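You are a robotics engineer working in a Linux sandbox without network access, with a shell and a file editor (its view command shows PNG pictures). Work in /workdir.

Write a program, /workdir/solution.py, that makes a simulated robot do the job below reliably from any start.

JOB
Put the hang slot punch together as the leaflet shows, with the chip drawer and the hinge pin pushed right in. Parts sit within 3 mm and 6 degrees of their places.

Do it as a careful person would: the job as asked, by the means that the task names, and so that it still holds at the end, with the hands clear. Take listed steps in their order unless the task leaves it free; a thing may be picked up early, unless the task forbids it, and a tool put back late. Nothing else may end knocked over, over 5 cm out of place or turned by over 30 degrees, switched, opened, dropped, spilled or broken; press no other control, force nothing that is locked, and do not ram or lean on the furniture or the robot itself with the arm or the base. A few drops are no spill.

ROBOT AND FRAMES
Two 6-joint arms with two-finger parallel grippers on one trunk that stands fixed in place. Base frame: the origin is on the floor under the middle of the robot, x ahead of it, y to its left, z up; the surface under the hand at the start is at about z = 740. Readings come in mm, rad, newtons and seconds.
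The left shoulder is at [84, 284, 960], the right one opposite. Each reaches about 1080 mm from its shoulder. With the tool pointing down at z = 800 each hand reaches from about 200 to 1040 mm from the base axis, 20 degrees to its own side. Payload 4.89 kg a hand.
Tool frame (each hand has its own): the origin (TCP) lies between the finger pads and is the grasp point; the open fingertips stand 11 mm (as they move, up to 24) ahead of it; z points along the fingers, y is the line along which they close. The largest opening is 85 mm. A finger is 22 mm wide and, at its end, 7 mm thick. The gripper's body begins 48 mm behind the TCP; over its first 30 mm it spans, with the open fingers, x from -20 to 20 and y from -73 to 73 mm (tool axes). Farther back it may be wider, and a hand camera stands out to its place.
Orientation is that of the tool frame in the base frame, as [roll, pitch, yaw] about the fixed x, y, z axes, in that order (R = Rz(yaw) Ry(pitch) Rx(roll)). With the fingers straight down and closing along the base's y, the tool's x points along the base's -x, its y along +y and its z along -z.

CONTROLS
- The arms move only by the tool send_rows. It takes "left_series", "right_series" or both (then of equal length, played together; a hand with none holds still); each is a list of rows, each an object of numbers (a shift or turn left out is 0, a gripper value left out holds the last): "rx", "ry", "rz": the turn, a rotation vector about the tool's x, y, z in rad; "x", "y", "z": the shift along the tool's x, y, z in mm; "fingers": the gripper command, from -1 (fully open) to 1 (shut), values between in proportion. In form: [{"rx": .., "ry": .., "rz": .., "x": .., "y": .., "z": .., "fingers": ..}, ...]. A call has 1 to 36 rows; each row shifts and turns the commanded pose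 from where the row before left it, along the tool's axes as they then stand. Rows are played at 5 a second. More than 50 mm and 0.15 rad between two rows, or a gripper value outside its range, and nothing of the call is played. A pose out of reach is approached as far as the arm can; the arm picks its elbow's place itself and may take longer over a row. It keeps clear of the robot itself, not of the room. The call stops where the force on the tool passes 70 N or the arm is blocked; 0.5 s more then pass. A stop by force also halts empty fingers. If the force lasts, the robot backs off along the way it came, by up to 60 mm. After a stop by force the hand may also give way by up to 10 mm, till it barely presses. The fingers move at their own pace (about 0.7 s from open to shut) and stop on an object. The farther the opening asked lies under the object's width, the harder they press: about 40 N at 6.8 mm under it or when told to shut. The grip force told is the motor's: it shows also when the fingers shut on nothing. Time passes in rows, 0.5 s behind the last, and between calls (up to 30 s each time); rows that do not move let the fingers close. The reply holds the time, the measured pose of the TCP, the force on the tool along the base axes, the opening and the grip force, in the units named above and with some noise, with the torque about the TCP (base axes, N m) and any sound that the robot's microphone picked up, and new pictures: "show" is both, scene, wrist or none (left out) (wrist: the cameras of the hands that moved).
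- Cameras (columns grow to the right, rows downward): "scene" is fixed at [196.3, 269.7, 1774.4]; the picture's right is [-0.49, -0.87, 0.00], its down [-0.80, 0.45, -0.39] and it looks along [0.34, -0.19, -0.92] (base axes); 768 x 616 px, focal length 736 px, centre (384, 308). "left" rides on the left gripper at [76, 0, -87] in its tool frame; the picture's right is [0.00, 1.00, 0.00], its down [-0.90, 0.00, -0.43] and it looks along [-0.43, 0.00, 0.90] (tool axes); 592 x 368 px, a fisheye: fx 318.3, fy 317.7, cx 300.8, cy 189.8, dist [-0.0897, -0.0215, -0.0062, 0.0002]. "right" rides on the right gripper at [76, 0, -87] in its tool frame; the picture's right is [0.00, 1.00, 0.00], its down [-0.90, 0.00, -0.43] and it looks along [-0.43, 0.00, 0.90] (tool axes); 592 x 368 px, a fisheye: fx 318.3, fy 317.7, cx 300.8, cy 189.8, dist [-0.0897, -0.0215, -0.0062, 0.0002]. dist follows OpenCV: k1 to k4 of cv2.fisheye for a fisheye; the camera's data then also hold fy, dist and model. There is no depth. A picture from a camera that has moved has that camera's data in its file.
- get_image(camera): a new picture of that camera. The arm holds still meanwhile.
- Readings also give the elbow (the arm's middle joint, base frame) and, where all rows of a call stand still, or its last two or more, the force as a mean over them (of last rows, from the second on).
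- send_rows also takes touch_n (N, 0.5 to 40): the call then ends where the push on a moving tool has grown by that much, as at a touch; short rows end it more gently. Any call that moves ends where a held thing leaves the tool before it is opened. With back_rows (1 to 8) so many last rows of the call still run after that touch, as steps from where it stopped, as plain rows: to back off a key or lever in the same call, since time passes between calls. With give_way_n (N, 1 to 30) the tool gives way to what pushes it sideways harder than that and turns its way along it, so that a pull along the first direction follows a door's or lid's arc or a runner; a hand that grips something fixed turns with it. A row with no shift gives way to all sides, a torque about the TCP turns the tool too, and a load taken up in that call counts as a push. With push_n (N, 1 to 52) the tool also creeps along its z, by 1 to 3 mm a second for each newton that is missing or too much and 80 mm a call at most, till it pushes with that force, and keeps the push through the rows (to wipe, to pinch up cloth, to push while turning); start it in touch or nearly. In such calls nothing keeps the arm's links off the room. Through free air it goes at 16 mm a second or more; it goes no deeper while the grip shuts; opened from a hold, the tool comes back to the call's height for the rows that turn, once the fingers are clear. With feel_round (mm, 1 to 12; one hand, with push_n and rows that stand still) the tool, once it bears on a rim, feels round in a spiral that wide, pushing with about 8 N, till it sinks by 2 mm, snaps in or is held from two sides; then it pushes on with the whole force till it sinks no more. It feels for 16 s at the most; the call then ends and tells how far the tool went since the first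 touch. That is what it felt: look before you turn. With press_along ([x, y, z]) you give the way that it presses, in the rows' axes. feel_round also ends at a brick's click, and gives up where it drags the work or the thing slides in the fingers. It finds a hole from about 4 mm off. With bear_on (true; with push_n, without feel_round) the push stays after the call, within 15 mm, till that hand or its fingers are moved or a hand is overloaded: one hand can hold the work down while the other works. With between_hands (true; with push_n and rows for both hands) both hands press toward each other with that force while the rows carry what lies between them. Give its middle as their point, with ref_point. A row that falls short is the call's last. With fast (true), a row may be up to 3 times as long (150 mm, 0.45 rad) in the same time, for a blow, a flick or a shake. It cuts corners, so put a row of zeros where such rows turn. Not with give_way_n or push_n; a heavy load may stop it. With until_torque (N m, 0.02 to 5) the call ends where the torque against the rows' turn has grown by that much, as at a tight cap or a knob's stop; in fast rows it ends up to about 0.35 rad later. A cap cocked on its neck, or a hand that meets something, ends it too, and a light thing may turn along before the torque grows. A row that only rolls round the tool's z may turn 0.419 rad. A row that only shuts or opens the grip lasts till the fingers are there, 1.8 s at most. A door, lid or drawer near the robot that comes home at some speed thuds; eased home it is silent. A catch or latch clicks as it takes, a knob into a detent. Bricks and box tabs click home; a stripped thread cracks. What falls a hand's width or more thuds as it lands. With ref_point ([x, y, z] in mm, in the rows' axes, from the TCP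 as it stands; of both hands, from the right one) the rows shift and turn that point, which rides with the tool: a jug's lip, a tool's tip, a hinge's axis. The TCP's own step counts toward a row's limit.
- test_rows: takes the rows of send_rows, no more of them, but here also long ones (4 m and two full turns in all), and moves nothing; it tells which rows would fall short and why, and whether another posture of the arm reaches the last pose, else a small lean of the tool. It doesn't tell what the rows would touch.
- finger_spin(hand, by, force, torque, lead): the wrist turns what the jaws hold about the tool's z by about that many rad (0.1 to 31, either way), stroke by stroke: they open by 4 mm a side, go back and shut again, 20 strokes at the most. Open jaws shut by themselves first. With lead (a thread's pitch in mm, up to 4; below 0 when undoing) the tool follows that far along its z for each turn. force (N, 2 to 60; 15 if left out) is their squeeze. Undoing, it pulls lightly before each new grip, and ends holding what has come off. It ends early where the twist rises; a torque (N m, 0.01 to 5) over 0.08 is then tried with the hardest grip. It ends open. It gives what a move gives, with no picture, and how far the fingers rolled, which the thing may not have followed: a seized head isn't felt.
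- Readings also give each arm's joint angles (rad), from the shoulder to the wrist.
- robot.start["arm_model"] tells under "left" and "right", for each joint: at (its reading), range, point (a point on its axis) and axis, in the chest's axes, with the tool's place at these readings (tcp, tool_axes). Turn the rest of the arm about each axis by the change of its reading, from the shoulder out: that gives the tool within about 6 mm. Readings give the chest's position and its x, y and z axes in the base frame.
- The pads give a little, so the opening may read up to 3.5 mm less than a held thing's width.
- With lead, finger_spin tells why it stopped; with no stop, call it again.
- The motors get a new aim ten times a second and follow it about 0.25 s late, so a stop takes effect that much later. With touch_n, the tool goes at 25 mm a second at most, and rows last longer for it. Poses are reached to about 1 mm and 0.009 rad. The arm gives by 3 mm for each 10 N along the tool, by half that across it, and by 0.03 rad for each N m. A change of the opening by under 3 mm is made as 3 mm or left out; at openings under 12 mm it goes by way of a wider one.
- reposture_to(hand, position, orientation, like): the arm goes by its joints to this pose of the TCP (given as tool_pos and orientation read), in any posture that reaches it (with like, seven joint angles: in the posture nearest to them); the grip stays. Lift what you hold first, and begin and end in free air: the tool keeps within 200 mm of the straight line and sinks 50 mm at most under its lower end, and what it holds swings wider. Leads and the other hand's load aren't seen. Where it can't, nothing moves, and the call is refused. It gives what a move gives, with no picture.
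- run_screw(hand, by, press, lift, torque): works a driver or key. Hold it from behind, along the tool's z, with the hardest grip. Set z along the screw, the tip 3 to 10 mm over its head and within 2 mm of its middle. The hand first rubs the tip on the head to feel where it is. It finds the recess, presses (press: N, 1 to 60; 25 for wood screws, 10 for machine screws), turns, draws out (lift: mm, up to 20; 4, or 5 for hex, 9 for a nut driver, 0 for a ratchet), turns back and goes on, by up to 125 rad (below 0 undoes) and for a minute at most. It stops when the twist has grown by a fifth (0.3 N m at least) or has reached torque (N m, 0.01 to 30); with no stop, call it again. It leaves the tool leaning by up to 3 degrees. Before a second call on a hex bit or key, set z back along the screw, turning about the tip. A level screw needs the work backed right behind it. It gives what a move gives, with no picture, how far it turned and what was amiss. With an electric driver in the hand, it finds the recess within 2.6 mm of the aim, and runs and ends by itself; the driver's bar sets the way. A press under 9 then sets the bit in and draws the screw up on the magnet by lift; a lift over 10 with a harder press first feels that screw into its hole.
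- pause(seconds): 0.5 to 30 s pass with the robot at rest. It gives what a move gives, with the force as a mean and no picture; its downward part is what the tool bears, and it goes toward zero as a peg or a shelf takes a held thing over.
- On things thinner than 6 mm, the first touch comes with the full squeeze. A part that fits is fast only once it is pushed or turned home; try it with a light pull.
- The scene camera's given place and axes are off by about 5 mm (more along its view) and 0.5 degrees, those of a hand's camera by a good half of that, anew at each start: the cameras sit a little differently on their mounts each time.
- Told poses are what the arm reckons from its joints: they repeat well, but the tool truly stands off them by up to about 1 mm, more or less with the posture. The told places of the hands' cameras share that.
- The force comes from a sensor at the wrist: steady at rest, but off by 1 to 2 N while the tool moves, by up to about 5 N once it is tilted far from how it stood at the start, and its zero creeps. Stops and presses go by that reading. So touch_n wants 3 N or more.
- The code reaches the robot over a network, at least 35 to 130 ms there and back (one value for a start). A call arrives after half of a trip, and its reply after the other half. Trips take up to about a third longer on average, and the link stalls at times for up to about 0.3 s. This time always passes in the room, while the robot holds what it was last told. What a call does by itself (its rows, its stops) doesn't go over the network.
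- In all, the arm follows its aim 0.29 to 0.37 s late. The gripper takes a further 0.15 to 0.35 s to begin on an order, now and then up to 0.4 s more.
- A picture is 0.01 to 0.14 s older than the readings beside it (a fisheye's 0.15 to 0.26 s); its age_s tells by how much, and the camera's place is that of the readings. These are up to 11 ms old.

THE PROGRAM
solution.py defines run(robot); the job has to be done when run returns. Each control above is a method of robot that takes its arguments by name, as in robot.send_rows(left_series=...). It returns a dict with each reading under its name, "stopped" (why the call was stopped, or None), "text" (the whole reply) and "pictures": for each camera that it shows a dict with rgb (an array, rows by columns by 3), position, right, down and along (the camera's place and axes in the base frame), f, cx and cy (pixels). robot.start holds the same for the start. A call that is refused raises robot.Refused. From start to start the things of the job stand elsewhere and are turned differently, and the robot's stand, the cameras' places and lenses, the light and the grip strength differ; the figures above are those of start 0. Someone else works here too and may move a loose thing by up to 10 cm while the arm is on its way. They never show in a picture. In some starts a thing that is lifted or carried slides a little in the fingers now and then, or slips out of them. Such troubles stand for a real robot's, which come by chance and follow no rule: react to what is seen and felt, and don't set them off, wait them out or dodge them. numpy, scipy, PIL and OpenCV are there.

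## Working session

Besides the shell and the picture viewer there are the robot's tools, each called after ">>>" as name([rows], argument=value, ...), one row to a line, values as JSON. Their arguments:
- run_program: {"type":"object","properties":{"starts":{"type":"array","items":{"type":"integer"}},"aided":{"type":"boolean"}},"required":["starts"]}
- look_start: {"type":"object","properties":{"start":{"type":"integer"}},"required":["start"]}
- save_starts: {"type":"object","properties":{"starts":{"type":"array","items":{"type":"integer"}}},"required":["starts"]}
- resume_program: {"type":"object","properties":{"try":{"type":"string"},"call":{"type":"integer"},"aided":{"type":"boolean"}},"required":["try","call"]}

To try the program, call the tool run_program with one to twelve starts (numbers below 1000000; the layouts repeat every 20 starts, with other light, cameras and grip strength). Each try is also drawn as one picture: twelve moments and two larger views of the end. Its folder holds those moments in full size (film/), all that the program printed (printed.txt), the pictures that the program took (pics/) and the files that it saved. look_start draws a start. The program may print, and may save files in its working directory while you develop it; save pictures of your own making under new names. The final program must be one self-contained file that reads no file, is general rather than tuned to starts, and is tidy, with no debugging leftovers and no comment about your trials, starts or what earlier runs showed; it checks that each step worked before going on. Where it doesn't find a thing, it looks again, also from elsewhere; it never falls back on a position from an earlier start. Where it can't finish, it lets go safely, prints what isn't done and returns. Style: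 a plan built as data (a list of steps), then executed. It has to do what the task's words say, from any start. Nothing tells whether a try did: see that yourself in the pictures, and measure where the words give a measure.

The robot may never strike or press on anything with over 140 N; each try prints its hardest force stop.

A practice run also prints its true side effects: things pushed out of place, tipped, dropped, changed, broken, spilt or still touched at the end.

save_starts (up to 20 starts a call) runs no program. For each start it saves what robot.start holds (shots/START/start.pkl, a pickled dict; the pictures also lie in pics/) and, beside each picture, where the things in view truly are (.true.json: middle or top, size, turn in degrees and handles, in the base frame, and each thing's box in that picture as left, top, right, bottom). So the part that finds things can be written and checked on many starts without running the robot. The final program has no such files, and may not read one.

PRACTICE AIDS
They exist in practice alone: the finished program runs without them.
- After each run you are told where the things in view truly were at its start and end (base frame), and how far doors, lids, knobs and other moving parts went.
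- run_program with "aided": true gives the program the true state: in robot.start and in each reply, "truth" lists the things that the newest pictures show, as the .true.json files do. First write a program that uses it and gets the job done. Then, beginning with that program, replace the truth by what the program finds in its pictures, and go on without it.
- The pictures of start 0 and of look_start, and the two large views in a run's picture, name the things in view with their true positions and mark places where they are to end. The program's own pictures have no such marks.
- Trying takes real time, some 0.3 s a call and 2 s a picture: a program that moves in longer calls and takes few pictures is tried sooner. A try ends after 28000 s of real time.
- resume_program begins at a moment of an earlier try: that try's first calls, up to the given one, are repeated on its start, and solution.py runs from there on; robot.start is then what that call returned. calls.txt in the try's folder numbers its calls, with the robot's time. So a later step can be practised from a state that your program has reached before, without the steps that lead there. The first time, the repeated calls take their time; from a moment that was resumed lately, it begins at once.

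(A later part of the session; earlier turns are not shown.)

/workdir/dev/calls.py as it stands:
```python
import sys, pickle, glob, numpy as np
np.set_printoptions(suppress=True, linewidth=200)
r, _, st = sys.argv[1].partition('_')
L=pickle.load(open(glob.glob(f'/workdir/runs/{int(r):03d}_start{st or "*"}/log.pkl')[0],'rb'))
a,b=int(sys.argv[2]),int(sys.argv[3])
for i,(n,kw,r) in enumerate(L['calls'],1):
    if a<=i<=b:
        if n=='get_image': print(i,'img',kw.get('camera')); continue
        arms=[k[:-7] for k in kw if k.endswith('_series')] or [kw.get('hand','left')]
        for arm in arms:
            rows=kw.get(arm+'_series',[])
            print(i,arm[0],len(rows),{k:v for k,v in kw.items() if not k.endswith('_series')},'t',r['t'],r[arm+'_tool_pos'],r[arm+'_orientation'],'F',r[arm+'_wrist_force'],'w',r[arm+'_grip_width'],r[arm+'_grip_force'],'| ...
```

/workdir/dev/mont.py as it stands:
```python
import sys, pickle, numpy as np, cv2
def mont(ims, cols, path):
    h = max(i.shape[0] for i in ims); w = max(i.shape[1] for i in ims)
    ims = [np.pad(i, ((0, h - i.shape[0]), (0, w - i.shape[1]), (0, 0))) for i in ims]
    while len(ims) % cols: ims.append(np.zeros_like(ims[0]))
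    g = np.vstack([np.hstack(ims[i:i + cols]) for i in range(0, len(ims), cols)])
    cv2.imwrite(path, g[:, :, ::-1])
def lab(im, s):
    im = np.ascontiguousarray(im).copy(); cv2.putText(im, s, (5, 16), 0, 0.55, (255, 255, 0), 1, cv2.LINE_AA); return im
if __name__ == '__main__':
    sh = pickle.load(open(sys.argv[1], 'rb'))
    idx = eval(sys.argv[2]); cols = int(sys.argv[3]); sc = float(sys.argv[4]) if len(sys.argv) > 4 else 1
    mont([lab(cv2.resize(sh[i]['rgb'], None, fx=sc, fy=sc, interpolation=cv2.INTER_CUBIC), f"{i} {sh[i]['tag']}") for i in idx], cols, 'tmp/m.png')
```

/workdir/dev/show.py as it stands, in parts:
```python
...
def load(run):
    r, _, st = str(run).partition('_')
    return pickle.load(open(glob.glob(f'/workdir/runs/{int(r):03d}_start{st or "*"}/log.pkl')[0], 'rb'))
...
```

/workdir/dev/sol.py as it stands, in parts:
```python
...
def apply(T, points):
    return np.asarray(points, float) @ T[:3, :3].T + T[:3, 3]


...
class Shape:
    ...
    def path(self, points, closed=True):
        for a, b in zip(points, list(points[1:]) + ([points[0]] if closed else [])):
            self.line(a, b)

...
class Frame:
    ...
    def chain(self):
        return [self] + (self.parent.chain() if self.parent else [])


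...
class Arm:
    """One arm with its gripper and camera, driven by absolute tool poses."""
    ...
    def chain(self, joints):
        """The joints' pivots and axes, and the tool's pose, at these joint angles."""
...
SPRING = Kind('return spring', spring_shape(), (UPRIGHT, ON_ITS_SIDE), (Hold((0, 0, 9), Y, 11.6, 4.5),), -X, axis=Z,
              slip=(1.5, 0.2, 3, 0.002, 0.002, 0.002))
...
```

>>> run_program(starts=[0,1,2,11], aided=true)

```text
start 0: the program ran to its end; ended at 485 s after 223 calls; force stops 0; side effects: none; picture: runs/009_start0/film.png
truly, at the start (base frame, mm): chip drawer middle [408.0, -100.0, 754.0], turned 89.0 degrees; die plate middle [444.0, 254.0, 756.0], turned -90.0 degrees; guide block middle [558.0, 254.0, 757.0], turned -90.0 degrees; return spring middle [511.0, 394.0, 754.0], turned 81.0 degrees; return spring middle [643.0, 236.0, 754.0], turned -48.0 degrees; punch head middle [551.0, 519.0, 748.0], turned 13.0 degrees; slot punch lever middle [652.0, -14.0, 753.0], turned 109.0 degrees; hinge pin middle [408.0, -216.0, 751.0], turned -80.0 degrees; slot punch body middle [574.0, 84.0, 781.0], turned -90.0 degrees; grey work mat middle [532.0, 84.0, 755.0], turned -90.0 degrees; punch leaflet middle [857.0, 70.0, 873.0], turned -92.0 degrees
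truly, at the end (base frame, mm): chip drawer middle [555.0, 81.0, 756.0], turned -91.0 degrees; die plate middle [565.0, 93.0, 768.0], turned -90.0 degrees; guide block middle [569.0, 93.0, 775.0], turned -90.0 degrees; return spring middle [577.0, 76.0, 788.0], turned 67.0 degrees; return spring middle [579.0, 109.0, 788.0], turned -20.0 degrees; punch head middle [551.0, 519.0, 748.0], turned 13.0 degrees; slot punch lever middle [652.0, -14.0, 753.0], turned 109.0 degrees; hinge pin middle [409.0, -216.0, 751.0], turned -80.0 degrees
.3 325.1 753.5] [-0.  0.  1.] 0 [0.76 0.54] [0.59 0.37]
pick left [635.  325.2 774.3] [-0. -0.  0.] 0 (0, 0, 9) 25.6 moved [-0.3  0.1 -0.1] [0.75 0.55 0.7 ]
grip 11.6 40.1 [-0.2  0.   0.7] [-0.336 -0.     0.097  0.     0.003 -0.   ]
  measure [0.63 0.  ] slip [-3.878 -0.019  1.712  0.    -0.     0.   ] body [0.83 0.7 ] [575.051  92.676 745.752  -0.     -0.001  -0.011]
  off [-3.541 -0.267 -4.347 -0.002  0.006  0.007] left [ 0.117 -0.194  0.471  0.002 -0.006 -0.007]
  measure [0.62 0.  ] slip [-0.409  0.061  0.322  0.    -0.     0.   ] body [0.79 0.69] [575.383  92.601 745.742  -0.     -0.     -0.01 ]
  off [-0.201  0.08  -0.166 -0.002  0.006  0.007] left [ 0.298  0.019  0.067  0.002 -0.006 -0.007]
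  gap 19.9 force [-0.1  0.1  1.8] [ 0.4  2.2 -0.2] True
  measure [0.59 0.  ] slip [-0.109  0.054  0.306 -0.    -0.     0.   ] body [0.8  0.69] [575.4    92.51  745.742   0.     -0.001  -0.009]
  off [-0.226 -0.291  0.05  -0.002  0.006  0.007] left [ 0.129  0.188 -0.049  0.002 -0.006 -0.007]
  gap 19.7 force [1.1 0.  1.2] [ 0.1  2.  -0.3] True
  measure [0.56 0.08] slip [-0.486  0.099  0.391 -0.    -0.     0.   ] body [0.8  0.68] [575.402  92.578 745.785  -0.     -0.001  -0.008]
  off [ 0.667 -0.1    0.274 -0.002  0.006  0.007] left [ 0.339 -0.386 -0.478  0.002 -0.006 -0.007]
  gap -0.2 force [4.3 0.5 2.7] [ 0.2  2.1 -0.2] False
  inspect return spring [0.56 0.59] [ 0.137 -0.165  0.38  -0.003  0.002 -0.01 ] [0.78 0.7 ] [575.161  92.803 745.81    0.     -0.001  -0.008]
== punch head 405.1
found punch head [551.4 518.3 746.9] [-0.13   0.523  0.842] 103 [0.78 0.71] [0.73 0.28]
punch head: the left arm was stopped: stopped in row 15 (left hand): the arm was blocked; the commanded pose is now the measured one
== punch head 427.1
found punch head [551.4 518.4 746.9] [-0.129  0.524  0.842] 103 [0.78 0.7 ] [0.71 0.24]
punch head: the left arm was stopped: stopped in row 16 (left hand): the arm was blocked (forearm on something outside); the commanded pose is now the measured one
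== punch head 444.5
found punch head [551.4 518.3 747. ] [-0.132  0.523  0.842] 103 [0.77 0.71] [0.72 0.28]
punch head: the left arm was stopped: stopped in row 16 (left hand): the arm was blocked; the commanded pose is now the measured one
== punch head 462.7
found punch head [551.5 518.4 747. ] [-0.13   0.522  0.843] 103 [0.77 0.69] [0.71 0.24]
punch head: the left arm was stopped: stopped in row 15 (left hand): the arm was blocked; the commanded pose is now the measured one
cpu 50 pictures 75

start 1: the program ran to its end; ended at 696 s after 314 calls; force stops 0; side effects: none; picture: runs/009_start1/film.png
truly, at the start (base frame, mm): chip drawer middle [319.0, -259.0, 754.0], turned 151.0 degrees; die plate middle [394.0, 154.0, 756.0], turned -90.0 degrees; guide block middle [508.0, 154.0, 757.0], turned -90.0 degrees; return spring middle [348.0, 336.0, 754.0], turned 14.0 degrees; return spring middle [550.0, 311.0, 754.0], turned -172.0 degrees; punch head middle [574.0, 194.0, 754.0], turned -175.0 degrees; slot punch lever middle [374.0, 4.0, 753.0], turned 118.0 degrees; hinge pin middle [513.0, -337.0, 751.0], turned -106.0 degrees; slot punch body middle [524.0, -16.0, 781.0], turned -90.0 degrees; grey work mat middle [482.0, -16.0, 755.0], turned -90.0 degrees; punch leaflet middle [820.0, 39.0, 873.0], turned -84.0 degrees
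truly, at the end (base frame, mm): chip drawer middle [504.0, -21.0, 756.0], turned -88.0 degrees; die plate middle [513.0, -8.0, 768.0], turned -87.0 degrees; guide block middle [518.0, -8.0, 775.0], turned -88.0 degrees; punch head middle [522.0, -7.0, 791.0], turned -88.0 degrees; slot punch lever middle [522.0, -7.0, 808.0], turned -87.0 degrees; hinge pin middle [569.0, -12.0, 806.0], turned -88.0 degrees
01   0.001] [0.64 0.65] [521.911 -15.587 745.71   -0.     -0.      0.013]
== hinge pin 504.8
found hinge pin [ 514.  -335.6  751.9] [0.039 0.008 0.999] -15 [0.63 0.71] [0.64 0.63]
pick right [ 503.5 -374.3  772. ] [-0.03  0.01  0.  ] -105 (0, -10, 0) 27.3 moved [-0.1  0.5  0.3] [0.64 0.7  0.59]
grip 13.6 28.1 [1.4 0.3 0.2] [ 0.767 -0.     0.137  0.     0.001  0.   ]
   !! 246 stopped in row 15 (right hand): the held thing left the tool; the commanded pose is now the measured one
hinge pin: the right arm was stopped: stopped in row 15 (right hand): the held thing left the tool; the commanded pose is now the measured one
== hinge pin 540.8
found hinge pin [ 526.7 -316.9  745.9] [ 0.004 -0.129  0.992] -90 [0.42 0.39] [0.4  0.31]
truth [([563.0, -180.0, 751.0], -85.0, 20)]
found hinge pin [ 563.4 -178.   751.6] [0.006 0.042 0.999] 4 [0.72 0.66] [0.68 0.36]
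pick right [ 566.6 -220.2  772. ] [0.07 0.01 0.  ] -86 (0, -10, 0) 21.3 moved [ 0.1 -0.1 -0.4] [0.72 0.67 0.55]
hinge pin: the fingers met something by the hinge pin
== hinge pin 578.2
found hinge pin [ 563.4 -178.   751.5] [0.245 0.065 0.967] 4 [0.71 0.66] [0.68 0.35]
pick right [ 566.4 -219.8  772.6] [0.05 0.   0.  ] -86 (0, -10, 0) 21.3 moved [-0.2  0.1 -0. ] [0.71 0.66 0.52]
hinge pin: the fingers met something by the hinge pin
== hinge pin 599.9
found hinge pin [ 563.6 -178.1  751. ] [0.057 0.052 0.997] 4 [0.71 0.68] [0.69 0.39]
pick right [ 566.3 -220.   772.1] [0.06 0.   0.  ] -86 (0, -10, 0) 21.3 moved [-0.4  0.1 -0.1] [0.72 0.68 0.52]
grip 13.6 27.5 [2.4 0.2 2.4] [-0.141 -0.    -0.578  0.    -0.003  0.   ]
  measure [0.5 0.5] slip [ 0.245  0.161 -0.768 -0.    -0.016  0.   ] body [0.48 0.68] [522.441 -14.129 745.401   0.     -0.001   0.013]
  off [-1.165  5.028 -6.69   0.012  0.003  0.002] left [-0.362  0.438 -0.763  0.003 -0.005 -0.002]
  measure [0.52 0.49] slip [-0.867 -0.134  0.946 -0.     0.036  0.001] body [0.6  0.62] [522.459 -13.767 745.686   0.     -0.001   0.013]
  off [ 0.388  0.719  1.707 -0.038  0.005  0.003] left [-0.312  0.641 -0.161  0.    -0.001 -0.004]
  gap 5.0 force [ 1.  -0.6 -0.2] [ 1.3 -0.6  0.6] False
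  push 7.5 [ 2.5 -1.8 -0.4] [0.6 2.3 0.1] [566.9  51.3 824.4] stopped in row 23 (right hand): the force on the tool changed by as much as was asked; the commanded pose now lies on the row's line, as far along as the tool got
  inspect hinge pin [0.78 0.84] [-0.195  0.139 -1.175 -0.054 -0.001 -0.045] [0.63 0.6 ] [523.37   -6.096 746.218   0.     -0.      0.043]
cpu 70 pictures 94

start 2: the program ran to its end; ended at 597 s after 289 calls; force stops 0; side effects: none; picture: runs/009_start2/film.png
truly, at the start (base frame, mm): chip drawer middle [491.0, -131.0, 754.0], turned -8.0 degrees; die plate middle [344.0, 154.0, 756.0], turned -90.0 degrees; guide block middle [458.0, 154.0, 757.0], turned -90.0 degrees; return spring middle [284.0, 255.0, 754.0], turned -158.0 degrees; return spring middle [441.0, 84.0, 754.0], turned 32.0 degrees; punch head middle [393.0, 352.0, 754.0], turned -40.0 degrees; slot punch lever middle [325.0, 5.0, 753.0], turned 68.0 degrees; hinge pin middle [328.0, -135.0, 751.0], turned -53.0 degrees; punch leaflet middle [758.0, -101.0, 873.0], turned -79.0 degrees; slot punch body middle [474.0, -16.0, 781.0], turned -90.0 degrees; grey work mat middle [432.0, -16.0, 755.0], turned -90.0 degrees
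truly, at the end (base frame, mm): chip drawer middle [456.0, -16.0, 756.0], turned -88.0 degrees; die plate middle [466.0, -4.0, 768.0], turned -89.0 degrees; guide block middle [470.0, -4.0, 775.0], turned -89.0 degrees; punch head middle [475.0, -4.0, 791.0], turned -89.0 degrees; slot punch lever middle [474.0, -3.0, 808.0], turned -89.0 degrees; hinge pin middle [520.0, -10.0, 806.0], turned -89.0 degrees; slot punch body middle [475.0, -3.0, 781.0], turned -89.0 degrees
7, 0, 4) 71 moved [-0.2  0.1 -0.5] [0.64 0.69 0.64]
grip 56.8 42.0 [ 0.5 -0.2 -0.3] [ 0.123  0.    -0.392  0.    -0.     0.   ]
  measure [0.63 0.49] slip [ 0.376  0.348  0.337  0.004  0.007 -0.001] body [0.7  0.64] [474.468  -8.922 745.924   0.001  -0.002  -0.005]
  off [ 0.997 -0.677 -5.349  0.002 -0.003 -0.002] left [ 0.446 -0.086 -0.475 -0.    -0.005  0.002]
  gap -0.8 force [ 0.5  0.6 -0.3] [-0.4  0.4  0.8] False
  inspect punch head [0.67 0.72] [ 0.106 -0.053 -0.391  0.007 -0.024 -0.002] [0.71 0.67] [474.893  -8.966 745.549   0.001  -0.002  -0.005]
== slot punch lever 435.6
found slot punch lever [325.1   5.4 752.3] [ 0.118 -0.066  0.991] 158 [0.61 0.73] [0.64 0.34]
pick left [322.2   6.4 771.6] [0.06 0.12 0.  ] 158 (-40, 0, 8) 69.4 moved [0.2 0.1 0. ] [0.6  0.73 0.72]
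grip 56.0 43.2 [0.  0.5 0.1] [-0.357  0.    -0.233 -0.    -0.     0.   ]
  measure [0.65 0.63] slip [-0.518  0.161  0.124 -0.01  -0.017  0.002] body [0.92 0.62] [474.74   -9.067 745.738  -0.001  -0.002  -0.004]
  off [-0.168  0.067 -5.901 -0.014  0.019  0.009] left [ 0.13   0.275 -0.814  0.002 -0.004 -0.   ]
  gap -0.1 force [0.5 0.1 2.2] [-0.1 -0.2  0.9] False
  inspect slot punch lever [0.64 0.76] [-0.579  0.302 -0.826  0.004 -0.011 -0.005] [0.64 0.67] [474.133  -8.74  746.709   0.001   0.     -0.007]
== hinge pin 494.3
found hinge pin [ 328.3 -134.6  751.5] [-0.107 -0.029  0.994] 38 [0.77 0.62] [0.66 0.38]
pick right [ 353.9 -168.   772.4] [0.05 0.04 0.  ] -52 (0, -10, 0) 27.3 moved [-0.   0.1  0.1] [0.77 0.61 0.69]
grip 13.9 42.3 [ 0.2 -0.8  0.5] [-0.418  0.    -0.752  0.     0.007  0.   ]
  measure [0.39 0.52] slip [-0.3    0.125 -0.092  0.     0.016 -0.003] body [0.7  0.71] [473.647  -8.66  746.066   0.001  -0.001  -0.005]
  off [ 0.209  3.856 -6.811 -0.016  0.001 -0.008] left [ 0.863  0.09   0.238 -0.003 -0.004  0.008]
  measure [0.5  0.52] slip [-0.257 -0.2    0.163 -0.001 -0.02   0.007] body [0.64 0.71] [473.368  -8.793 745.839   0.     -0.     -0.007]
  off [-1.313 -0.067 -0.03   0.023  0.004 -0.003] left [0.106 0.71  0.094 0.001 0.001 0.004]
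  gap 9.5 force [ 3.1 -2.4  1.4] [-0.5  0.3 -0.4] False
  push 6.7 [-0.1 -2.2  0.1] [-1.   4.2 -0.6] [517.7  54.3 824. ] stopped in row 28 (right hand): the force on the tool changed by as much as was asked; the commanded pose now lies on the row's line, as far along as the tool got
  inspect hinge pin [0.75 0.78] [-0.358 -0.216 -0.288  0.026  0.002  0.013] [0.68 0.63] [474.43   -3.951 746.332   0.001  -0.001   0.019]
cpu 59 pictures 89

start 11: the program ran to its end; ended at 398 s after 167 calls; force stops 0; side effects: none; picture: runs/009_start11/film.png
truly, at the start (base frame, mm): chip drawer middle [411.0, -112.0, 754.0], turned 4.0 degrees; die plate middle [444.0, 154.0, 756.0], turned -90.0 degrees; guide block middle [558.0, 154.0, 757.0], turned -90.0 degrees; return spring middle [441.0, 55.0, 754.0], turned 132.0 degrees; return spring middle [532.0, 397.0, 745.0], turned 0.0 degrees; punch head middle [604.0, 280.0, 754.0], turned -104.0 degrees; slot punch lever middle [652.0, 119.0, 753.0], turned 36.0 degrees; hinge pin middle [468.0, -176.0, 751.0], turned 30.0 degrees; punch leaflet middle [832.0, -39.0, 873.0], turned -91.0 degrees; slot punch body middle [574.0, -16.0, 781.0], turned -90.0 degrees; grey work mat middle [532.0, -16.0, 755.0], turned -90.0 degrees
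truly, at the end (base frame, mm): chip drawer middle [553.0, -17.0, 756.0], turned -90.0 degrees; die plate middle [563.0, -5.0, 768.0], turned -90.0 degrees; guide block middle [567.0, -5.0, 775.0], turned -90.0 degrees; return spring middle [576.0, -22.0, 788.0], turned 131.0 degrees; return spring middle [532.0, 397.0, 745.0], turned 0.0 degrees; punch head middle [605.0, 280.0, 754.0], turned -104.0 degrees; slot punch lever middle [652.0, 119.0, 753.0], turned 36.0 degrees; hinge pin middle [468.0, -176.0, 751.0], turned 31.0 degrees
1  0.005] body [0.77 0.67] [573.493  -4.632 745.784   0.001  -0.001   0.001]
  off [ 1.328  0.983 -6.227  0.001  0.     0.008] left [-0.347 -0.048 -0.374 -0.001 -0.     0.002]
  gap 1.0 force [-1.4  0.   5.4] [0.1 1.2 0.4] False
  inspect die plate [0.8  0.86] [ 0.007 -0.176 -0.367 -0.014  0.002 -0.002] [0.79 0.68] [573.093  -4.612 745.667  -0.     -0.      0.004]
== guide block 235.5
found guide block [557.9 154.2 756.7] [0.002 0.    1.   ] 0 [0.86 0.76] [0.78 0.52]
pick left [557.7 154.1 772.5] [0. 0. 0.] 0 (-9, 0, 5) 71 moved [-0.2 -0.1 -0.1] [0.86 0.76 0.87]
grip 56.8 31.6 [-0.3 -0.1  0.8] [-0.104 -0.     0.359 -0.    -0.003  0.   ]
  measure [0.89 0.6 ] slip [-0.297  0.379 -0.117 -0.004 -0.007  0.002] body [0.83 0.66] [573.139  -4.528 745.852   0.001  -0.001   0.005]
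  off [ 0.379 -0.362 -6.279 -0.001  0.005  0.004] left [-0.014 -0.45   0.278  0.001 -0.005 -0.004]
  gap -0.0 force [-1.3  0.3  4.6] [-0.4  1.4  0.2] False
  inspect guide block [0.81 0.76] [ 0.08  -0.295 -0.108  0.002 -0.005 -0.005] [0.78 0.66] [573.112  -4.695 745.758   0.001  -0.001   0.004]
== return spring 285.5
found return spring [440.6  55.  753.5] [-0.  0.  1.] 0 [0.68 0.68] [0.68 0.44]
pick left [440.5  55.4 774.4] [-0. -0.  0.] 0 (0, 0, 9) 25.6 moved [-0.1  0.4 -0.1] [0.69 0.68 0.65]
grip 11.6 32.1 [ 0.4 -0.2  0.8] [ 0.035 -0.    -0.369 -0.     0.001 -0.   ]
  measure [0.64 0.  ] slip [ 0.036  0.028  0.687  0.    -0.     0.   ] body [0.77 0.7 ] [572.909  -4.832 745.64   -0.     -0.001   0.003]
  off [ 0.36  -0.076 -4.834  0.001 -0.001  0.004] left [-0.361 -0.114 -0.266 -0.001  0.001 -0.004]
  gap -1.6 force [-0.2  0.   2.5] [0.  1.6 0. ] False
  inspect return spring [0.71 0.53] [-0.353  0.615 -0.039  0.03   0.028  0.001] [0.71 0.72] [572.651  -4.553 746.052   0.002  -0.001   0.004]
== return spring 333.9
found return spring [531.2 398.3 746. ] [-0.057  0.998  0.   ] 89 [0.61 0.52] [0.54 0.5 ]
return spring: the fingers cannot get at the return spring
== return spring 349.1
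found return spring [531.6 397.5 745.6] [-0.062  0.998 -0.   ] -79 [0.58 0.55] [0.56 0.49]
return spring: the fingers cannot get at the return spring
== return spring 362.6
found return spring [531.2 397.7 745.9] [-0.07   0.998 -0.   ] -88 [0.6 0.5] [0.53 0.44]
return spring: the fingers cannot get at the return spring
== return spring 376.5
found return spring [531.1 398.6 745.9] [-0.157  0.988  0.   ] 102 [0.59 0.48] [0.51 0.46]
return spring: the fingers cannot get at the return spring
cpu 44 pictures 55
```

```bash
cd /workdir; cat runs/009_start1/printed.txt | cut -c1-210 | grep -v "^  off" | head -90
```

```text
mount left [-1.9438  2.5059 -1.0675 -0.0032 -0.0035 -0.0018] body [523.224 -17.031 745.882  -0.001   0.002   0.002] [0.75 0.78 0.8  0.68]
mount right [-1.2174  3.0412  1.0429 -0.0014  0.0055  0.0007] body [523.87  -14.863 746.      0.002   0.     -0.002] [0.76 0.79 0.68 0.67]
chip drawer [319.0, -259.0, 754.0] 151.0 0
die plate [394.0, 154.0, 756.0] -90.0 0
guide block [508.0, 154.0, 757.0] -90.0 0
return spring [348.0, 336.0, 754.0] 14.0 0
return spring [550.0, 311.0, 754.0] -172.0 0
punch head [574.0, 194.0, 754.0] -175.0 33
slot punch lever [374.0, 4.0, 753.0] 118.0 8
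hinge pin [513.0, -337.0, 751.0] -106.0 3
== chip drawer 73.2
found chip drawer [ 319.4 -258.   754.2] [-0.001  0.003  1.   ] -119 [0.68 0.83] [0.72 0.57]
pick right [ 288.6 -240.4  773.2] [0.1  0.18 0.  ] 151 (0, -81, 9) 35.8 moved [0.2 0.1 0.4] [0.67 0.83 0.82]
grip 22.0 27.4 [ 1.  -0.5  1. ] [-0.201  0.    -0.083 -0.     0.001  0.   ]
   !! 44 stopped in row 23 (right hand): the held thing left the tool; the commanded pose is now the measured one
chip drawer: the right arm was stopped: stopped in row 23 (right hand): the held thing left the tool; the commanded pose is now the measured one
== chip drawer 103.8
found chip drawer [ 340.8 -231.8  754.3] [ 0.002 -0.004  1.   ] 149 [0.8  0.88] [0.6  0.82]
pick right [ 362.4 -196.9  772.1] [-0.08  0.06  0.  ] 59 (0, -81, 9) 35.8 moved [ 0.1 -0.2 -0.2] [0.8  0.88 0.87]
grip 22.0 27.9 [ 1.4 -0.8  0.2] [ 0.885  0.    -0.418  0.    -0.     0.   ]
  measure [0.8  0.75] slip [ 2.027  0.295  0.665  0.001  0.002 -0.   ] body [0.69 0.69] [524.087 -14.641 746.484  -0.001   0.001   0.003]
  measure [0.82 0.71] slip [ 0.089 -0.214 -0.017  0.002  0.     0.001] body [0.49 0.39] [522.344 -15.501 745.973  -0.      0.      0.006]
  gap 8.5 force [ 3.3 -0.5 -0.3] [ 0.9 -0.4  0.2] False
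  push 7.9 [  0.1 -24.8   2. ] [ 1.5 19.   0.9] [502.9  47.5 781. ] None
  inspect chip drawer [0.67 0.7 ] [-0.501 -0.546  0.489  0.01  -0.009  0.001] [0.7 0.6] [522.898 -13.352 745.83    0.001   0.      0.008]
== die plate 191.5
found die plate [393.8 152.9 754.6] [-0.006  0.002  1.   ] 0 [0.63 0.68] [0.64 0.49]
pick left [393.8 153.2 770.4] [-0. -0.  0.] 0 (-13, 0, 2) 71 moved [ 0.2  0.2 -0.2] [0.63 0.68 0.7 ]
grip 56.8 27.7 [-0.1  0.   1.2] [ 0.453 -0.     0.085  0.     0.003 -0.   ]
  measure [0.66 0.72] slip [ 0.06   0.075 -0.16  -0.005  0.008 -0.001] body [0.81 0.63] [521.784 -15.367 745.346   0.001   0.001   0.01 ]
  gap 2.6 force [ 0.5 -0.4  1.1] [ 0.3  1.8 -0.4] True
  inspect die plate [0.66 0.83] [ 0.168  0.114 -0.821 -0.034  0.006 -0.002] [0.75 0.68] [521.978 -15.301 745.626   0.     -0.      0.011]
== guide block 236.6
found guide block [507.2 153.  757. ] [0.006 0.002 1.   ] 0 [0.7  0.69] [0.69 0.5 ]
pick left [507.4 153.  773. ] [-0.  0.  0.] 0 (-9, 0, 5) 71 moved [0.1 0.  0.1] [0.7  0.69 0.71]
grip 56.8 27.5 [ 0.6 -0.4  0.2] [ 0.107  0.     0.022  0.     0.004 -0.   ]
  measure [0.81 0.48] slip [-0.524  0.026  0.931  0.003 -0.004 -0.006] body [0.8  0.66] [521.732 -15.341 746.029   0.001   0.001   0.012]
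  gap -0.7 force [ 0.6 -0.1  0.7] [0.7 1.3 0.2] False
  inspect guide block [0.72 0.69] [ 0.283 -0.306 -0.068  0.001 -0.017 -0.011] [0.68 0.61] [521.72  -15.573 745.603   0.     -0.001   0.011]
== return spring 282.0
found return spring [347.9 335.2 753.2] [ 0. -0.  1.] 0 [0.65 0.69] [0.66 0.43]
pick left [350.  335.4 773.9] [0.  0.1 0. ] 0 (0, 0, 9) 25.6 moved [ 0.   0.2 -0. ] [0.65 0.69 0.53]
grip 11.2 27.8 [ 1.1 -0.1  0.5] [ 0.773  0.    -0.269  0.     0.004 -0.   ]
  measure [0.51 0.  ] slip [ 0.228 -0.021  0.02  -0.    -0.    -0.   ] body [0.77 0.59] [521.651 -15.661 745.743   0.     -0.001   0.01 ]
  gap -1.0 force [ 0.8 -0.3  3.2] [ 1.4  1.4 -0.1] False
  inspect return spring [0.55 0.46] [ 0.995  0.014 -0.252  0.032 -0.039  0.004] [0.73 0.63] [521.895 -15.76  745.892   0.     -0.001   0.011]
== return spring 334.2
found return spring [549.7 309.9 753.7] [-0.  0.  1.] 0 [0.6  0.55] [0.56 0.38]
pick left [549.5 310.3 774.5] [-0. -0.  0.] 0 (0, 0, 9) 25.6 moved [-0.2  0.4 -0.1] [0.61 0.55 0.75]
grip 11.6 27.5 [ 1.1 -0.4  0.3] [-0.547 -0.     0.009  0.     0.002  0.   ]
  measure [0.56 0.  ] slip [-0.077 -0.034  0.105 -0.    -0.    -0.   ] body [0.68 0.61] [521.936 -15.352 745.783  -0.001   0.      0.01 ]
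  gap -0.7 force [1.  0.2 3.2] [1.6 2.1 0.1] False
  inspect return spring [0.5  0.54] [ 0.747 -0.168 -0.088  0.002 -0.017  0.006] [0.72 0.65] [521.936 -15.447 745.93    0.001   0.002   0.01 ]
== punch head 385.3
found punch head [574.  193.7 752.4] [ 0.041 -0.533  0.845] -85 [0.72 0.66] [0.68 0.29]
pick left [574.2 188.6 776.3] [0.15 0.01 0.  ] -85 (-7, 0, 4) 71 moved [-0.1 -0.3  0.5] [0.73 0.66 0.71]
grip 56.8 27.4 [ 0.7 -0.2  0.7] [ 0.169  0.    -0.354  0.     0.     0.   ]
  measure [0.47 0.69] slip [ 1.245 -0.144 -0.565  0.01   0.003  0.001] body [0.82 0.66] [521.69  -15.574 745.774  -0.001  -0.      0.011]
  gap -0.1 force [3.  1.  3.4] [ 0.5  1.  -0.1] False
  inspect punch head [0.67 0.74] [ 0.295  0.343 -0.225  0.007 -0.023 -0.002] [0.67 0.65] [521.495 -15.611 745.507  -0.      0.001   0.01 ]
== slot punch lever 436.5
found slot punch lever [373.4   3.1 752.2] [0.127 0.062 0.99 ] -151 [0.78 0.56] [0.61 0.39]
pick left [371.4   1.6 771.7] [-0.06  0.13  0.  ] -152 (-40, 0, 8) 69.4 moved [0.7 0.1 0.3] [0.77 0.56 0.64]
grip 56.0 27.2 [ 0.6 -1.   0.2] [-0.463 -0.    -0.066  0.    -0.006  0.   ]
  measure [0.63 0.71] slip [-0.115  0.048  0.433 -0.009  0.     0.001] body [0.85 0.6 ] [521.654 -15.696 745.988   0.     -0.001   0.011]
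  gap 18.7 force [ 1.3 -0.3  1.1] [1.5 1.5 0.2] True
  measure [0.63 0.72] slip [ 0.474 -0.236 -0.324  0.    -0.007 -0.003] body [0.88 0.59] [521.325 -15.803 746.006  -0.     -0.001   0.009]
  gap 18.9 force [ 1.  -0.1  0.4] [1.3 1.6 0.2] True
  measure [0.64 0.68] slip [-0.002 -0.064  0.054 -0.001 -0.008  0.001] body [0.79 0.6 ] [521.526 -15.797 746.016   0.     -0.001   0.008]
  gap -1.2 force [-0.1 -0.1  2.5] [ 1.4  1.6 -0.2] False
  inspect slot punch lever [0.68 0.77] [-0.029 -0.084 -0.455  0.008 -0.01   0.001] [0.64 0.65] [521.911 -15.587 745.71   -0.     -0.      0.013]
== hinge pin 504.8
found hinge pin [ 514.  -335.6  751.9] [0.039 0.008 0.999] -15 [0.63 0.71] [0.64 0.63]
pick right [ 503.5 -374.3  772. ] [-0.03  0.01  0.  ] -105 (0, -10, 0) 27.3 moved [-0.1  0.5  0.3] [0.64 0.7  0.59]
grip 13.6 28.1 [1.4 0.3 0.2] [ 0.767 -0.     0.137  0.     0.001  0.   ]
   !! 246 stopped in row 15 (right hand): the held thing left the tool; the commanded pose is now the measured one
hinge pin: the right arm was stopped: stopped in row 15 (right hand): the held thing left the tool; the commanded pose is now the measured one
== hinge pin 540.8
found hinge pin [ 526.7 -316.9  745.9] [ 0.004 -0.129  0.992] -90 [0.42 0.39] [0.4  0.31]
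truth [([563.0, -180.0, 751.0], -85.0, 20)]
found hinge pin [ 563.4 -178.   751.6] [0.006 0.042 0.999] 4 [0.72 0.66] [0.68 0.36]
pick right [ 566.6 -220.2  772. ] [0.07 0.01 0.  ] -86 (0, -10, 0) 21.3 moved [ 0.1 -0.1 -0.4] [0.72 0.67 0.55]
hinge pin: the fingers met something by the hinge pin
== hinge pin 578.2
found hinge pin [ 563.4 -178.   751.5] [0.245 0.065 0.967] 4 [0.71 0.66] [0.68 0.35]
pick right [ 566.4 -219.8  772.6] [0.05 0.   0.  ] -86 (0, -10, 0) 21.3 moved [-0.2  0.1 -0. ] [0.71 0.66 0.52]
hinge pin: the fingers met something by the hinge pin
== hinge pin 599.9
found hinge pin [ 563.6 -178.1  751. ] [0.057 0.052 0.997] 4 [0.71 0.68] [0.69 0.39]
pick right [ 566.3 -220.   772.1] [0.06 0.   0.  ] -86 (0, -10, 0) 21.3 moved [-0.4  0.1 -0.1] [0.72 0.68 0.52]
```

View /workdir/runs/009_start2/film.png

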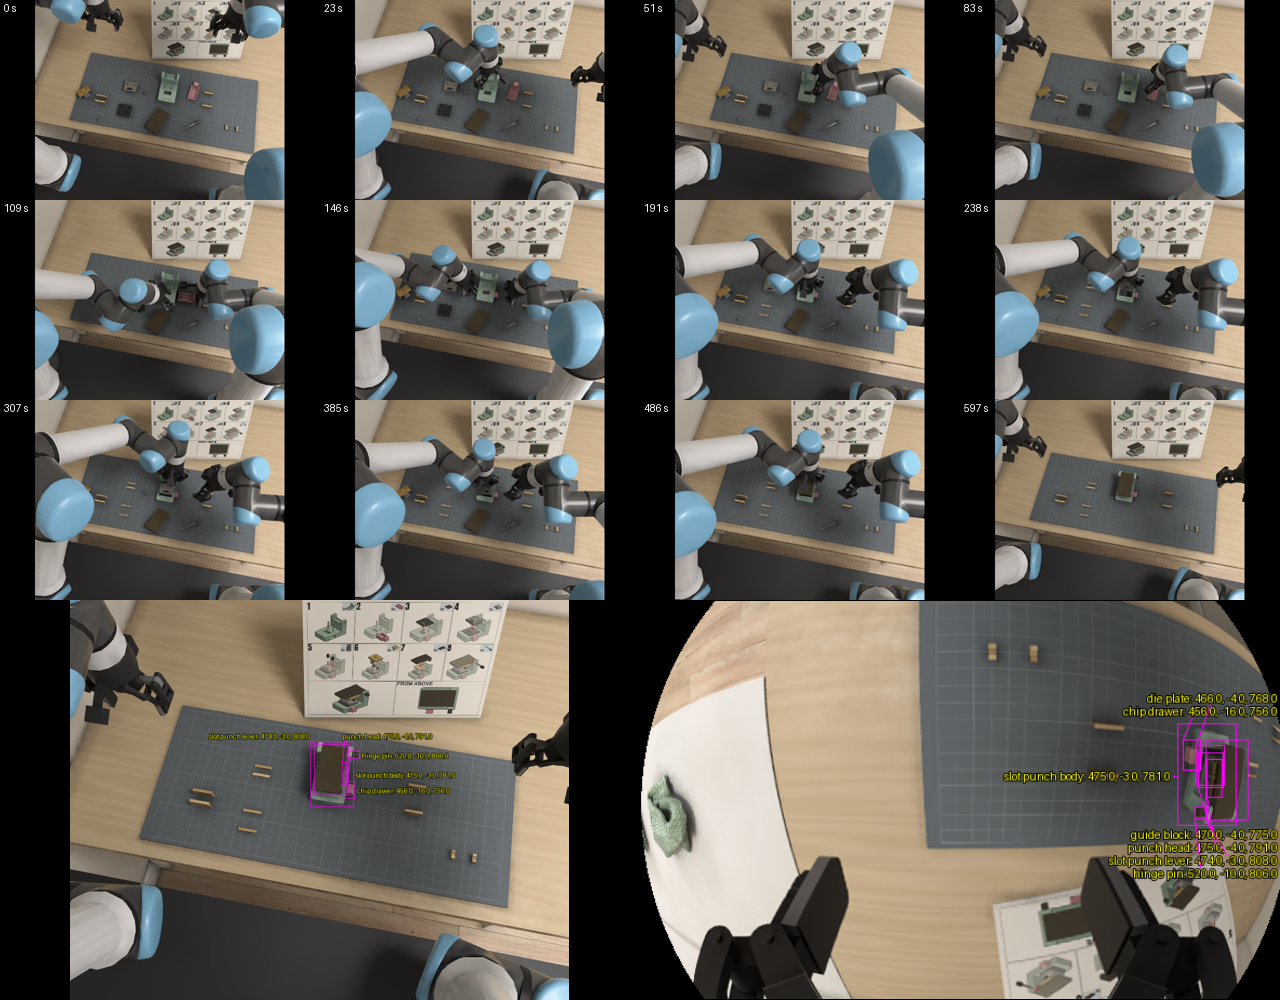

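```bash
cd /workdir && python3 dev/calls.py 9_1 41 45 | cut -c1-220; python3 dev/calls.py 9_1 244 247 | cut -c1-220;  python3 dev/calls.py 9_1 262 268 | cut -c1-260; python3 - <<'E'
import sys; sys.path.insert(0,'/workdir/dev')
from show import *
L=load('9_0')
for k,f in enumerate(L['fits']):
    if len(f['things'])==2 and 'spring' in f['things'][0][0]:
        i=f['views'][1][0]
        print(k,[v[0] for v in f['views']],apply(f['things'][0][1],SPRING.shape.centre).round(1),[t['centre'] for t in L['views'][f['views'][0][0]]['truth'] if 'spring' in t['name']])
for i,(n,kw,r) in enumerate(L['calls'],1):
    if r['stopped'] and 'blocked' in r['stopped']: print(i,r['left_tool_pos'],r['left_orientation'],r['left_joint angles'],r['left_elbow'],r['left_wrist_force'],len(kw['left_series']))
E
grep -n "push\|gap" runs/009_start{0,2,11}/printed.txt | cut -c1-150
```

```text
41 r 2 {} t 94.5 [289.0, -241.4, 774.5] [-3.138, 0.21, -0.508] F [1.2, 0.4, 1.1] w 35.6 0.1 | oF [0.5, -0.1, 0.4] 
42 r 2 {} t 95.6 [289.0, -240.0, 773.1] [-3.138, 0.21, -0.508] F [0.9, -0.4, 1.4] w 36.0 0.0 | oF [0.4, -0.1, 0.1] 
43 r 1 {} t 97.1 [289.0, -240.1, 773.2] [-3.138, 0.21, -0.508] F [1.0, -0.5, 1.0] w 22.0 27.4 | oF [0.6, 0.1, 0.4] 
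44 r 36 {} t 102.2 [393.0, -194.1, 857.7] [3.128, -0.106, -2.555] F [1.3, -1.3, 0.7] w 0.0 22.1 | oF [0.4, 0.0, 0.2] stopped in row 23 (right hand): the held thing left the tool; the commanded pose is now the measured on
45 r 4 {} t 103.8 [396.6, -192.3, 899.2] [3.128, -0.107, -2.553] F [0.9, -0.4, -0.1] w 0.0 22.1 | oF [0.7, 0.0, 0.5] 
244 r 2 {} t 534.4 [503.4, -375.1, 772.2] [3.141, 0.032, 1.309] F [1.3, 0.0, -0.2] w 27.6 0.0 | oF [1.3, -0.3, 0.3] 
245 r 1 {} t 535.9 [503.4, -375.1, 772.3] [3.141, 0.032, 1.307] F [1.4, 0.3, 0.2] w 13.6 28.1 | oF [1.4, 0.0, 0.0] 
246 r 15 {} t 539.3 [567.7, -157.6, 831.7] [-3.136, 0.002, 1.585] F [0.6, -0.5, 0.8] w 0.0 22.5 | oF [0.7, 0.0, 0.3] stopped in row 15 (right hand): the held thing left the tool; the commanded pose is now the measured on
247 r 4 {} t 540.8 [567.6, -157.4, 873.8] [-3.136, 0.002, 1.585] F [1.0, 0.2, 0.1] w 0.0 23.1 | oF [0.9, 0.1, 0.4] 
262 r 4 {} t 578.2 [566.9, -223.2, 821.6] [-3.141, -0.068, 1.646] F [1.7, -0.3, 0.7] w 29.6 0.0 | oF [0.8, 0.5, 0.1] 
263 r 11 {} t 581.1 [558.7, -171.5, 826.9] [-3.141, 0.087, 2.265] F [1.3, -0.3, 0.0] w 85.2 0.0 | oF [0.7, 0.0, 0.5] 
264 img right
265 r 20 {} t 586.0 [558.5, -183.5, 826.5] [-3.14, 0.087, -2.269] F [1.0, 0.5, -0.4] w 85.2 0.1 | oF [0.7, -0.2, 0.4] 
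266 img right
267 r 24 {} t 594.5 [566.8, -222.1, 814.4] [3.14, -0.058, 1.646] F [2.2, -0.1, 0.2] w 21.2 0.2 | oF [0.6, -0.1, 0.1] 
268 img right
66 [41, 42] [581.6  75.8 818.5] [[578.0, 76.0, 822.0], [643.0, 236.0, 754.0]]
69 [43, 44] [577.6  75.7 815. ] [[574.0, 75.0, 818.0], [643.0, 236.0, 754.0]]
72 [45, 46] [578.   76.  814.2] [[575.0, 76.0, 818.0], [643.0, 236.0, 754.0]]
75 [47, 48] [578.   74.8 814.4] [[575.0, 75.0, 818.0], [643.0, 236.0, 754.0]]
77 [49, 50] [577.2  75.6 788.4] [[577.0, 76.0, 788.0], [643.0, 236.0, 754.0]]
97 [57, 58] [581.7 109.8 818.9] [[577.0, 76.0, 788.0], [578.0, 110.0, 822.0]]
100 [59, 60] [578.7 109.5 814.7] [[577.0, 76.0, 788.0], [575.0, 110.0, 818.0]]
103 [61, 62] [578.7 109.8 814.5] [[577.0, 76.0, 788.0], [574.0, 110.0, 818.0]]
106 [63, 64] [578.8 109.6 814.3] [[577.0, 76.0, 788.0], [574.0, 110.0, 818.0]]
108 [65, 66] [578.4 109.6 788. ] [[577.0, 76.0, 788.0], [579.0, 109.0, 788.0]]
207 [549.0, 521.9, 852.8] [-3.135, -0.253, -1.346] [-0.599, 0.248, 0.0, 2.107, 2.267, 1.333, 1.189] [150.0, 472.8, 1372.0] [-0.3, 0.7, -0.1] 16
212 [547.4, 533.9, 844.8] [-3.137, -0.255, -1.337] [-0.621, 0.269, 0.0, 2.105, 2.279, 1.332, 1.173] [155.9, 480.0, 1369.9] [-1.2, 1.0, 0.5] 16
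217 [546.6, 521.9, 818.1] [-3.14, -0.258, -1.337] [-0.602, 0.316, 0.0, 2.138, 2.36, 1.33, 1.192] [173.1, 489.1, 1364.1] [-0.4, 1.1, 0.3] 16
222 [546.8, 533.0, 847.9] [3.14, -0.257, -1.33] [-0.621, 0.262, 0.0, 2.101, 2.264, 1.333, 1.18] [153.1, 477.9, 1371.0] [-0.3, 0.9, -0.3] 16
runs/009_start0/printed.txt:19:  gap 5.6 force [0.3 1.  0.6] [-1.6  1.5 -0.3] False
runs/009_start0/printed.txt:20:  push 8.4 [ 0.2 -1.2  0.5] [-1.3  3.3  0.9] [554.1 150.3 780.4] stopped in row 24 (right hand): the force on the tool 
runs/009_start0/printed.txt:28:  gap 3.2 force [0.5 0.6 0.7] [ 0.5  1.7 -0.1] True
runs/009_start0/printed.txt:36:  gap -0.5 force [-0.2  0.7  5.4] [-0.5  1.6  0.1] False
runs/009_start0/printed.txt:46:  gap 20.1 force [0.2 0.9 1.9] [-1.6  2.4  0.4] True
runs/009_start0/printed.txt:49:  gap 19.9 force [-0.4 -0.2  1.8] [-0.7  2.5 -0.1] True
runs/009_start0/printed.txt:52:  gap -1.4 force [1.1 0.6 0.8] [-0.8  2.6  0. ] False
runs/009_start0/printed.txt:64:  gap 19.9 force [-0.1  0.1  1.8] [ 0.4  2.2 -0.2] True
runs/009_start0/printed.txt:67:  gap 19.7 force [1.1 0.  1.2] [ 0.1  2.  -0.3] True
runs/009_start0/printed.txt:70:  gap -0.2 force [4.3 0.5 2.7] [ 0.2  2.1 -0.2] False
runs/009_start2/printed.txt:19:  gap 5.8 force [-0.2 -0.8 -0.4] [-1.3  0.8 -0.6] False
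runs/009_start2/printed.txt:20:  push 7.5 [ 0.  -1.9  0.5] [-0.3  3.2 -0.1] [453.6  48.2 781.1] stopped in row 22 (right hand): the force on the tool 
runs/009_start2/printed.txt:28:  gap 2.1 force [0.2 0.1 1.2] [-0.1  0.7  1.2] True
runs/009_start2/printed.txt:36:  gap -0.4 force [ 0.7 -0.6  0.3] [0.1 0.1 0.7] True
runs/009_start2/printed.txt:44:  gap 16.8 force [0.2 0.1 0.7] [-0.1  0.1  0.7] True
runs/009_start2/printed.txt:47:  gap 23.4 force [-0.2  0.   0.6] [-0.3  0.1  0.7] True
runs/009_start2/printed.txt:52:  gap 26.6 force [0.2 0.  0.4] [-0.3  0.1  0.8] True
runs/009_start2/printed.txt:55:  gap 26.4 force [0.5 0.  1. ] [-0.3  0.1  1. ] True
runs/009_start2/printed.txt:58:  gap 26.1 force [0.1 0.2 0.7] [-0.2  0.3  0.7] True
runs/009_start2/printed.txt:61:  gap 26.7 force [1.  0.7 0.8] [0.  0.1 0.7] True
runs/009_start2/printed.txt:64:  gap 4.1 force [ 0.8 -0.5  1.2] [-0.1  0.1  0.8] True
runs/009_start2/printed.txt:72:  gap -0.7 force [-0.6  0.6  2.4] [0.1 0.1 1. ] False
runs/009_start2/printed.txt:80:  gap -0.8 force [ 0.5  0.6 -0.3] [-0.4  0.4  0.8] False
runs/009_start2/printed.txt:88:  gap -0.1 force [0.5 0.1 2.2] [-0.1 -0.2  0.9] False
runs/009_start2/printed.txt:98:  gap 9.5 force [ 3.1 -2.4  1.4] [-0.5  0.3 -0.4] False
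runs/009_start2/printed.txt:99:  push 6.7 [-0.1 -2.2  0.1] [-1.   4.2 -0.6] [517.7  54.3 824. ] stopped in row 28 (right hand): the force on the tool 
runs/009_start11/printed.txt:17:  gap 69.0 force [ 0.3  0.3 -0.1] [-1.7  1.3  1.7] True
runs/009_start11/printed.txt:22:  gap 5.6 force [-0.2  0.2  0. ] [-0.8 -0.8  1.4] False
runs/009_start11/printed.txt:23:  push 9.2 [ 0.4 -0.6  0. ] [-0.8  1.5  1.5] [552.4  52.6 779.5] stopped in row 24 (right hand): the force on the tool
runs/009_start11/printed.txt:31:  gap 1.0 force [-1.4  0.   5.4] [0.1 1.2 0.4] False
runs/009_start11/printed.txt:39:  gap -0.0 force [-1.3  0.3  4.6] [-0.4  1.4  0.2] False
runs/009_start11/printed.txt:47:  gap -1.6 force [-0.2  0.   2.5] [0.  1.6 0. ] False
```

```bash
cd /workdir && python3 dev/calls.py 9_1 257 261 | cut -c1-200; python3 dev/calls.py 9_1 269 270 | cut -c1-200; python3 - <<'E'
import sys; sys.path.insert(0,'/workdir/dev')
from show import *
L=load('9_0')
S=pickle.load(open('shots/0/start.pkl','rb'))
class R: start=S
a=Arm(R,dict(S),'left')
print(a.pivots.round(0), a.axes.round(2), a.limits.round(2))
for i in (207,212,217,222):
    r=L['calls'][i-1][2]; q=np.array(r['left_joint angles'])[a.moving]
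    p,ax,M=a.chain(q); print(i,p.round(0).tolist(),M[:3,3].round(0)); 
print(L['calls'][211][2]['text'][:600])
mx=[]
for i,(n,kw,r) in enumerate(L['calls'],1):
    if 'left_joint angles' in r:
        p,ax,M=a.chain(np.array(r['left_joint angles'])[a.moving]); mx.append((round(p[:,1].max()),i))
print(sorted(mx)[-12:])
L=load('9_1')
idx=[i for i,v in enumerate(L['views']) if 255<=v['call']<=270]; print(idx,[k for k,f in enumerate(L['fits']) if f['views'][-1][0] in idx and len(f['views'])==3])
E
```

```text
257 img right
258 r 24 {} t 572.8 [567.4, -222.7, 814.2] [-3.141, -0.068, 1.646] F [1.5, 0.1, 0.3] w 21.6 0.1 | oF [0.8, -0.2, -0.1] 
259 img right
260 r 10 {'touch_n': 8} t 575.4 [567.1, -220.3, 779.2] [-3.141, -0.068, 1.646] F [0.1, 0.0, 1.2] w 21.6 0.8 | oF [0.9, 0.3, -0.1] stopped in row 10 (right hand): the force on the tool changed by as mu
261 r 1 {} t 576.7 [567.4, -220.3, 779.5] [-3.141, -0.068, 1.646] F [2.2, 0.1, 1.1] w 29.2 0.0 | oF [0.8, 0.4, 0.1] 
269 r 10 {'touch_n': 8} t 597.1 [567.8, -219.9, 778.9] [3.14, -0.058, 1.646] F [2.3, -0.1, 0.0] w 21.2 0.0 | oF [0.9, -0.2, 0.5] stopped in row 10 (right hand): the force on the tool changed by as muc
270 r 1 {} t 598.4 [567.7, -220.0, 779.2] [3.14, -0.058, 1.646] F [1.4, -0.4, 0.9] w 29.2 0.1 | oF [0.8, -0.3, 0.4] 
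[[  60.  420.  960.]
 [  84.  284.  960.]
 [ 109.  422. 1382.]
 [ 486.  489. 1296.]
 [ 508.  365. 1296.]
 [ 607.  382. 1196.]] [[ 0.    0.   -1.  ]
 [-0.18  0.98  0.  ]
 [-0.18  0.98  0.  ]
 [ 0.18 -0.98  0.  ]
 [ 0.98  0.18  0.  ]
 [-0.   -0.    1.  ]] [[-2.97  2.97]
 [-1.66  1.95]
 [ 0.03  2.86]
 [-1.15  4.76]
 [-2.97  2.97]
 [-3.05  3.05]]
207 [[60.0, 420.0, 960.0], [138.0, 306.0, 960.0], [150.0, 473.0, 1372.0], [379.0, 630.0, 1095.0], [450.0, 525.0, 1095.0], [539.0, 557.0, 990.0]] [548. 522. 852.]
212 [[60.0, 420.0, 960.0], [140.0, 308.0, 960.0], [156.0, 480.0, 1370.0], [377.0, 639.0, 1088.0], [451.0, 535.0, 1088.0], [538.0, 569.0, 982.0]] [547. 534. 844.]
217 [[60.0, 420.0, 960.0], [138.0, 306.0, 960.0], [172.0, 489.0, 1364.0], [377.0, 630.0, 1061.0], [449.0, 525.0, 1061.0], [537.0, 557.0, 955.0]] [546. 522. 817.]
222 [[60.0, 420.0, 960.0], [140.0, 308.0, 960.0], [153.0, 478.0, 1371.0], [377.0, 639.0, 1092.0], [451.0, 535.0, 1092.0], [538.0, 569.0, 985.0]] [546. 533. 847.]
t: 444.5
left_tool_pos: [547.4, 533.9, 844.8]
left_orientation: [-3.137, -0.255, -1.337]
left_wrist_force: [-1.2, 1.0, 0.5]
left_moment: [-0.13, -0.16, 0.05]
left_grip_width: 71.2
left_grip_force: 0.1
left_joint angles: [-0.621, 0.269, 0.0, 2.105, 2.279, 1.332, 1.173]
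left_elbow: [155.9, 480.0, 1369.9]
right_tool_pos: [429.0, -266.2, 1045.3]
right_orientation: [-3.135, 0.009, -3.138]
right_wrist_force: [-0.2, 1.4, 0.5]
right_moment: [-0.2, -0.02, 0.01]
right_grip_width: 85.2
right_grip_force: 0.0
right_joint angles: [0.059, -0.255, 0.0, 2.044, 1.796, 1.578, 0.054]
right_elbow: [-48.0, -418.9, 
[(568, 210), (568, 215), (568, 220), (569, 205), (600, 208), (600, 213), (600, 218), (601, 203), (630, 207), (630, 217), (639, 212), (639, 222)]
[79, 80, 81, 82, 83, 84] [151, 160]
```

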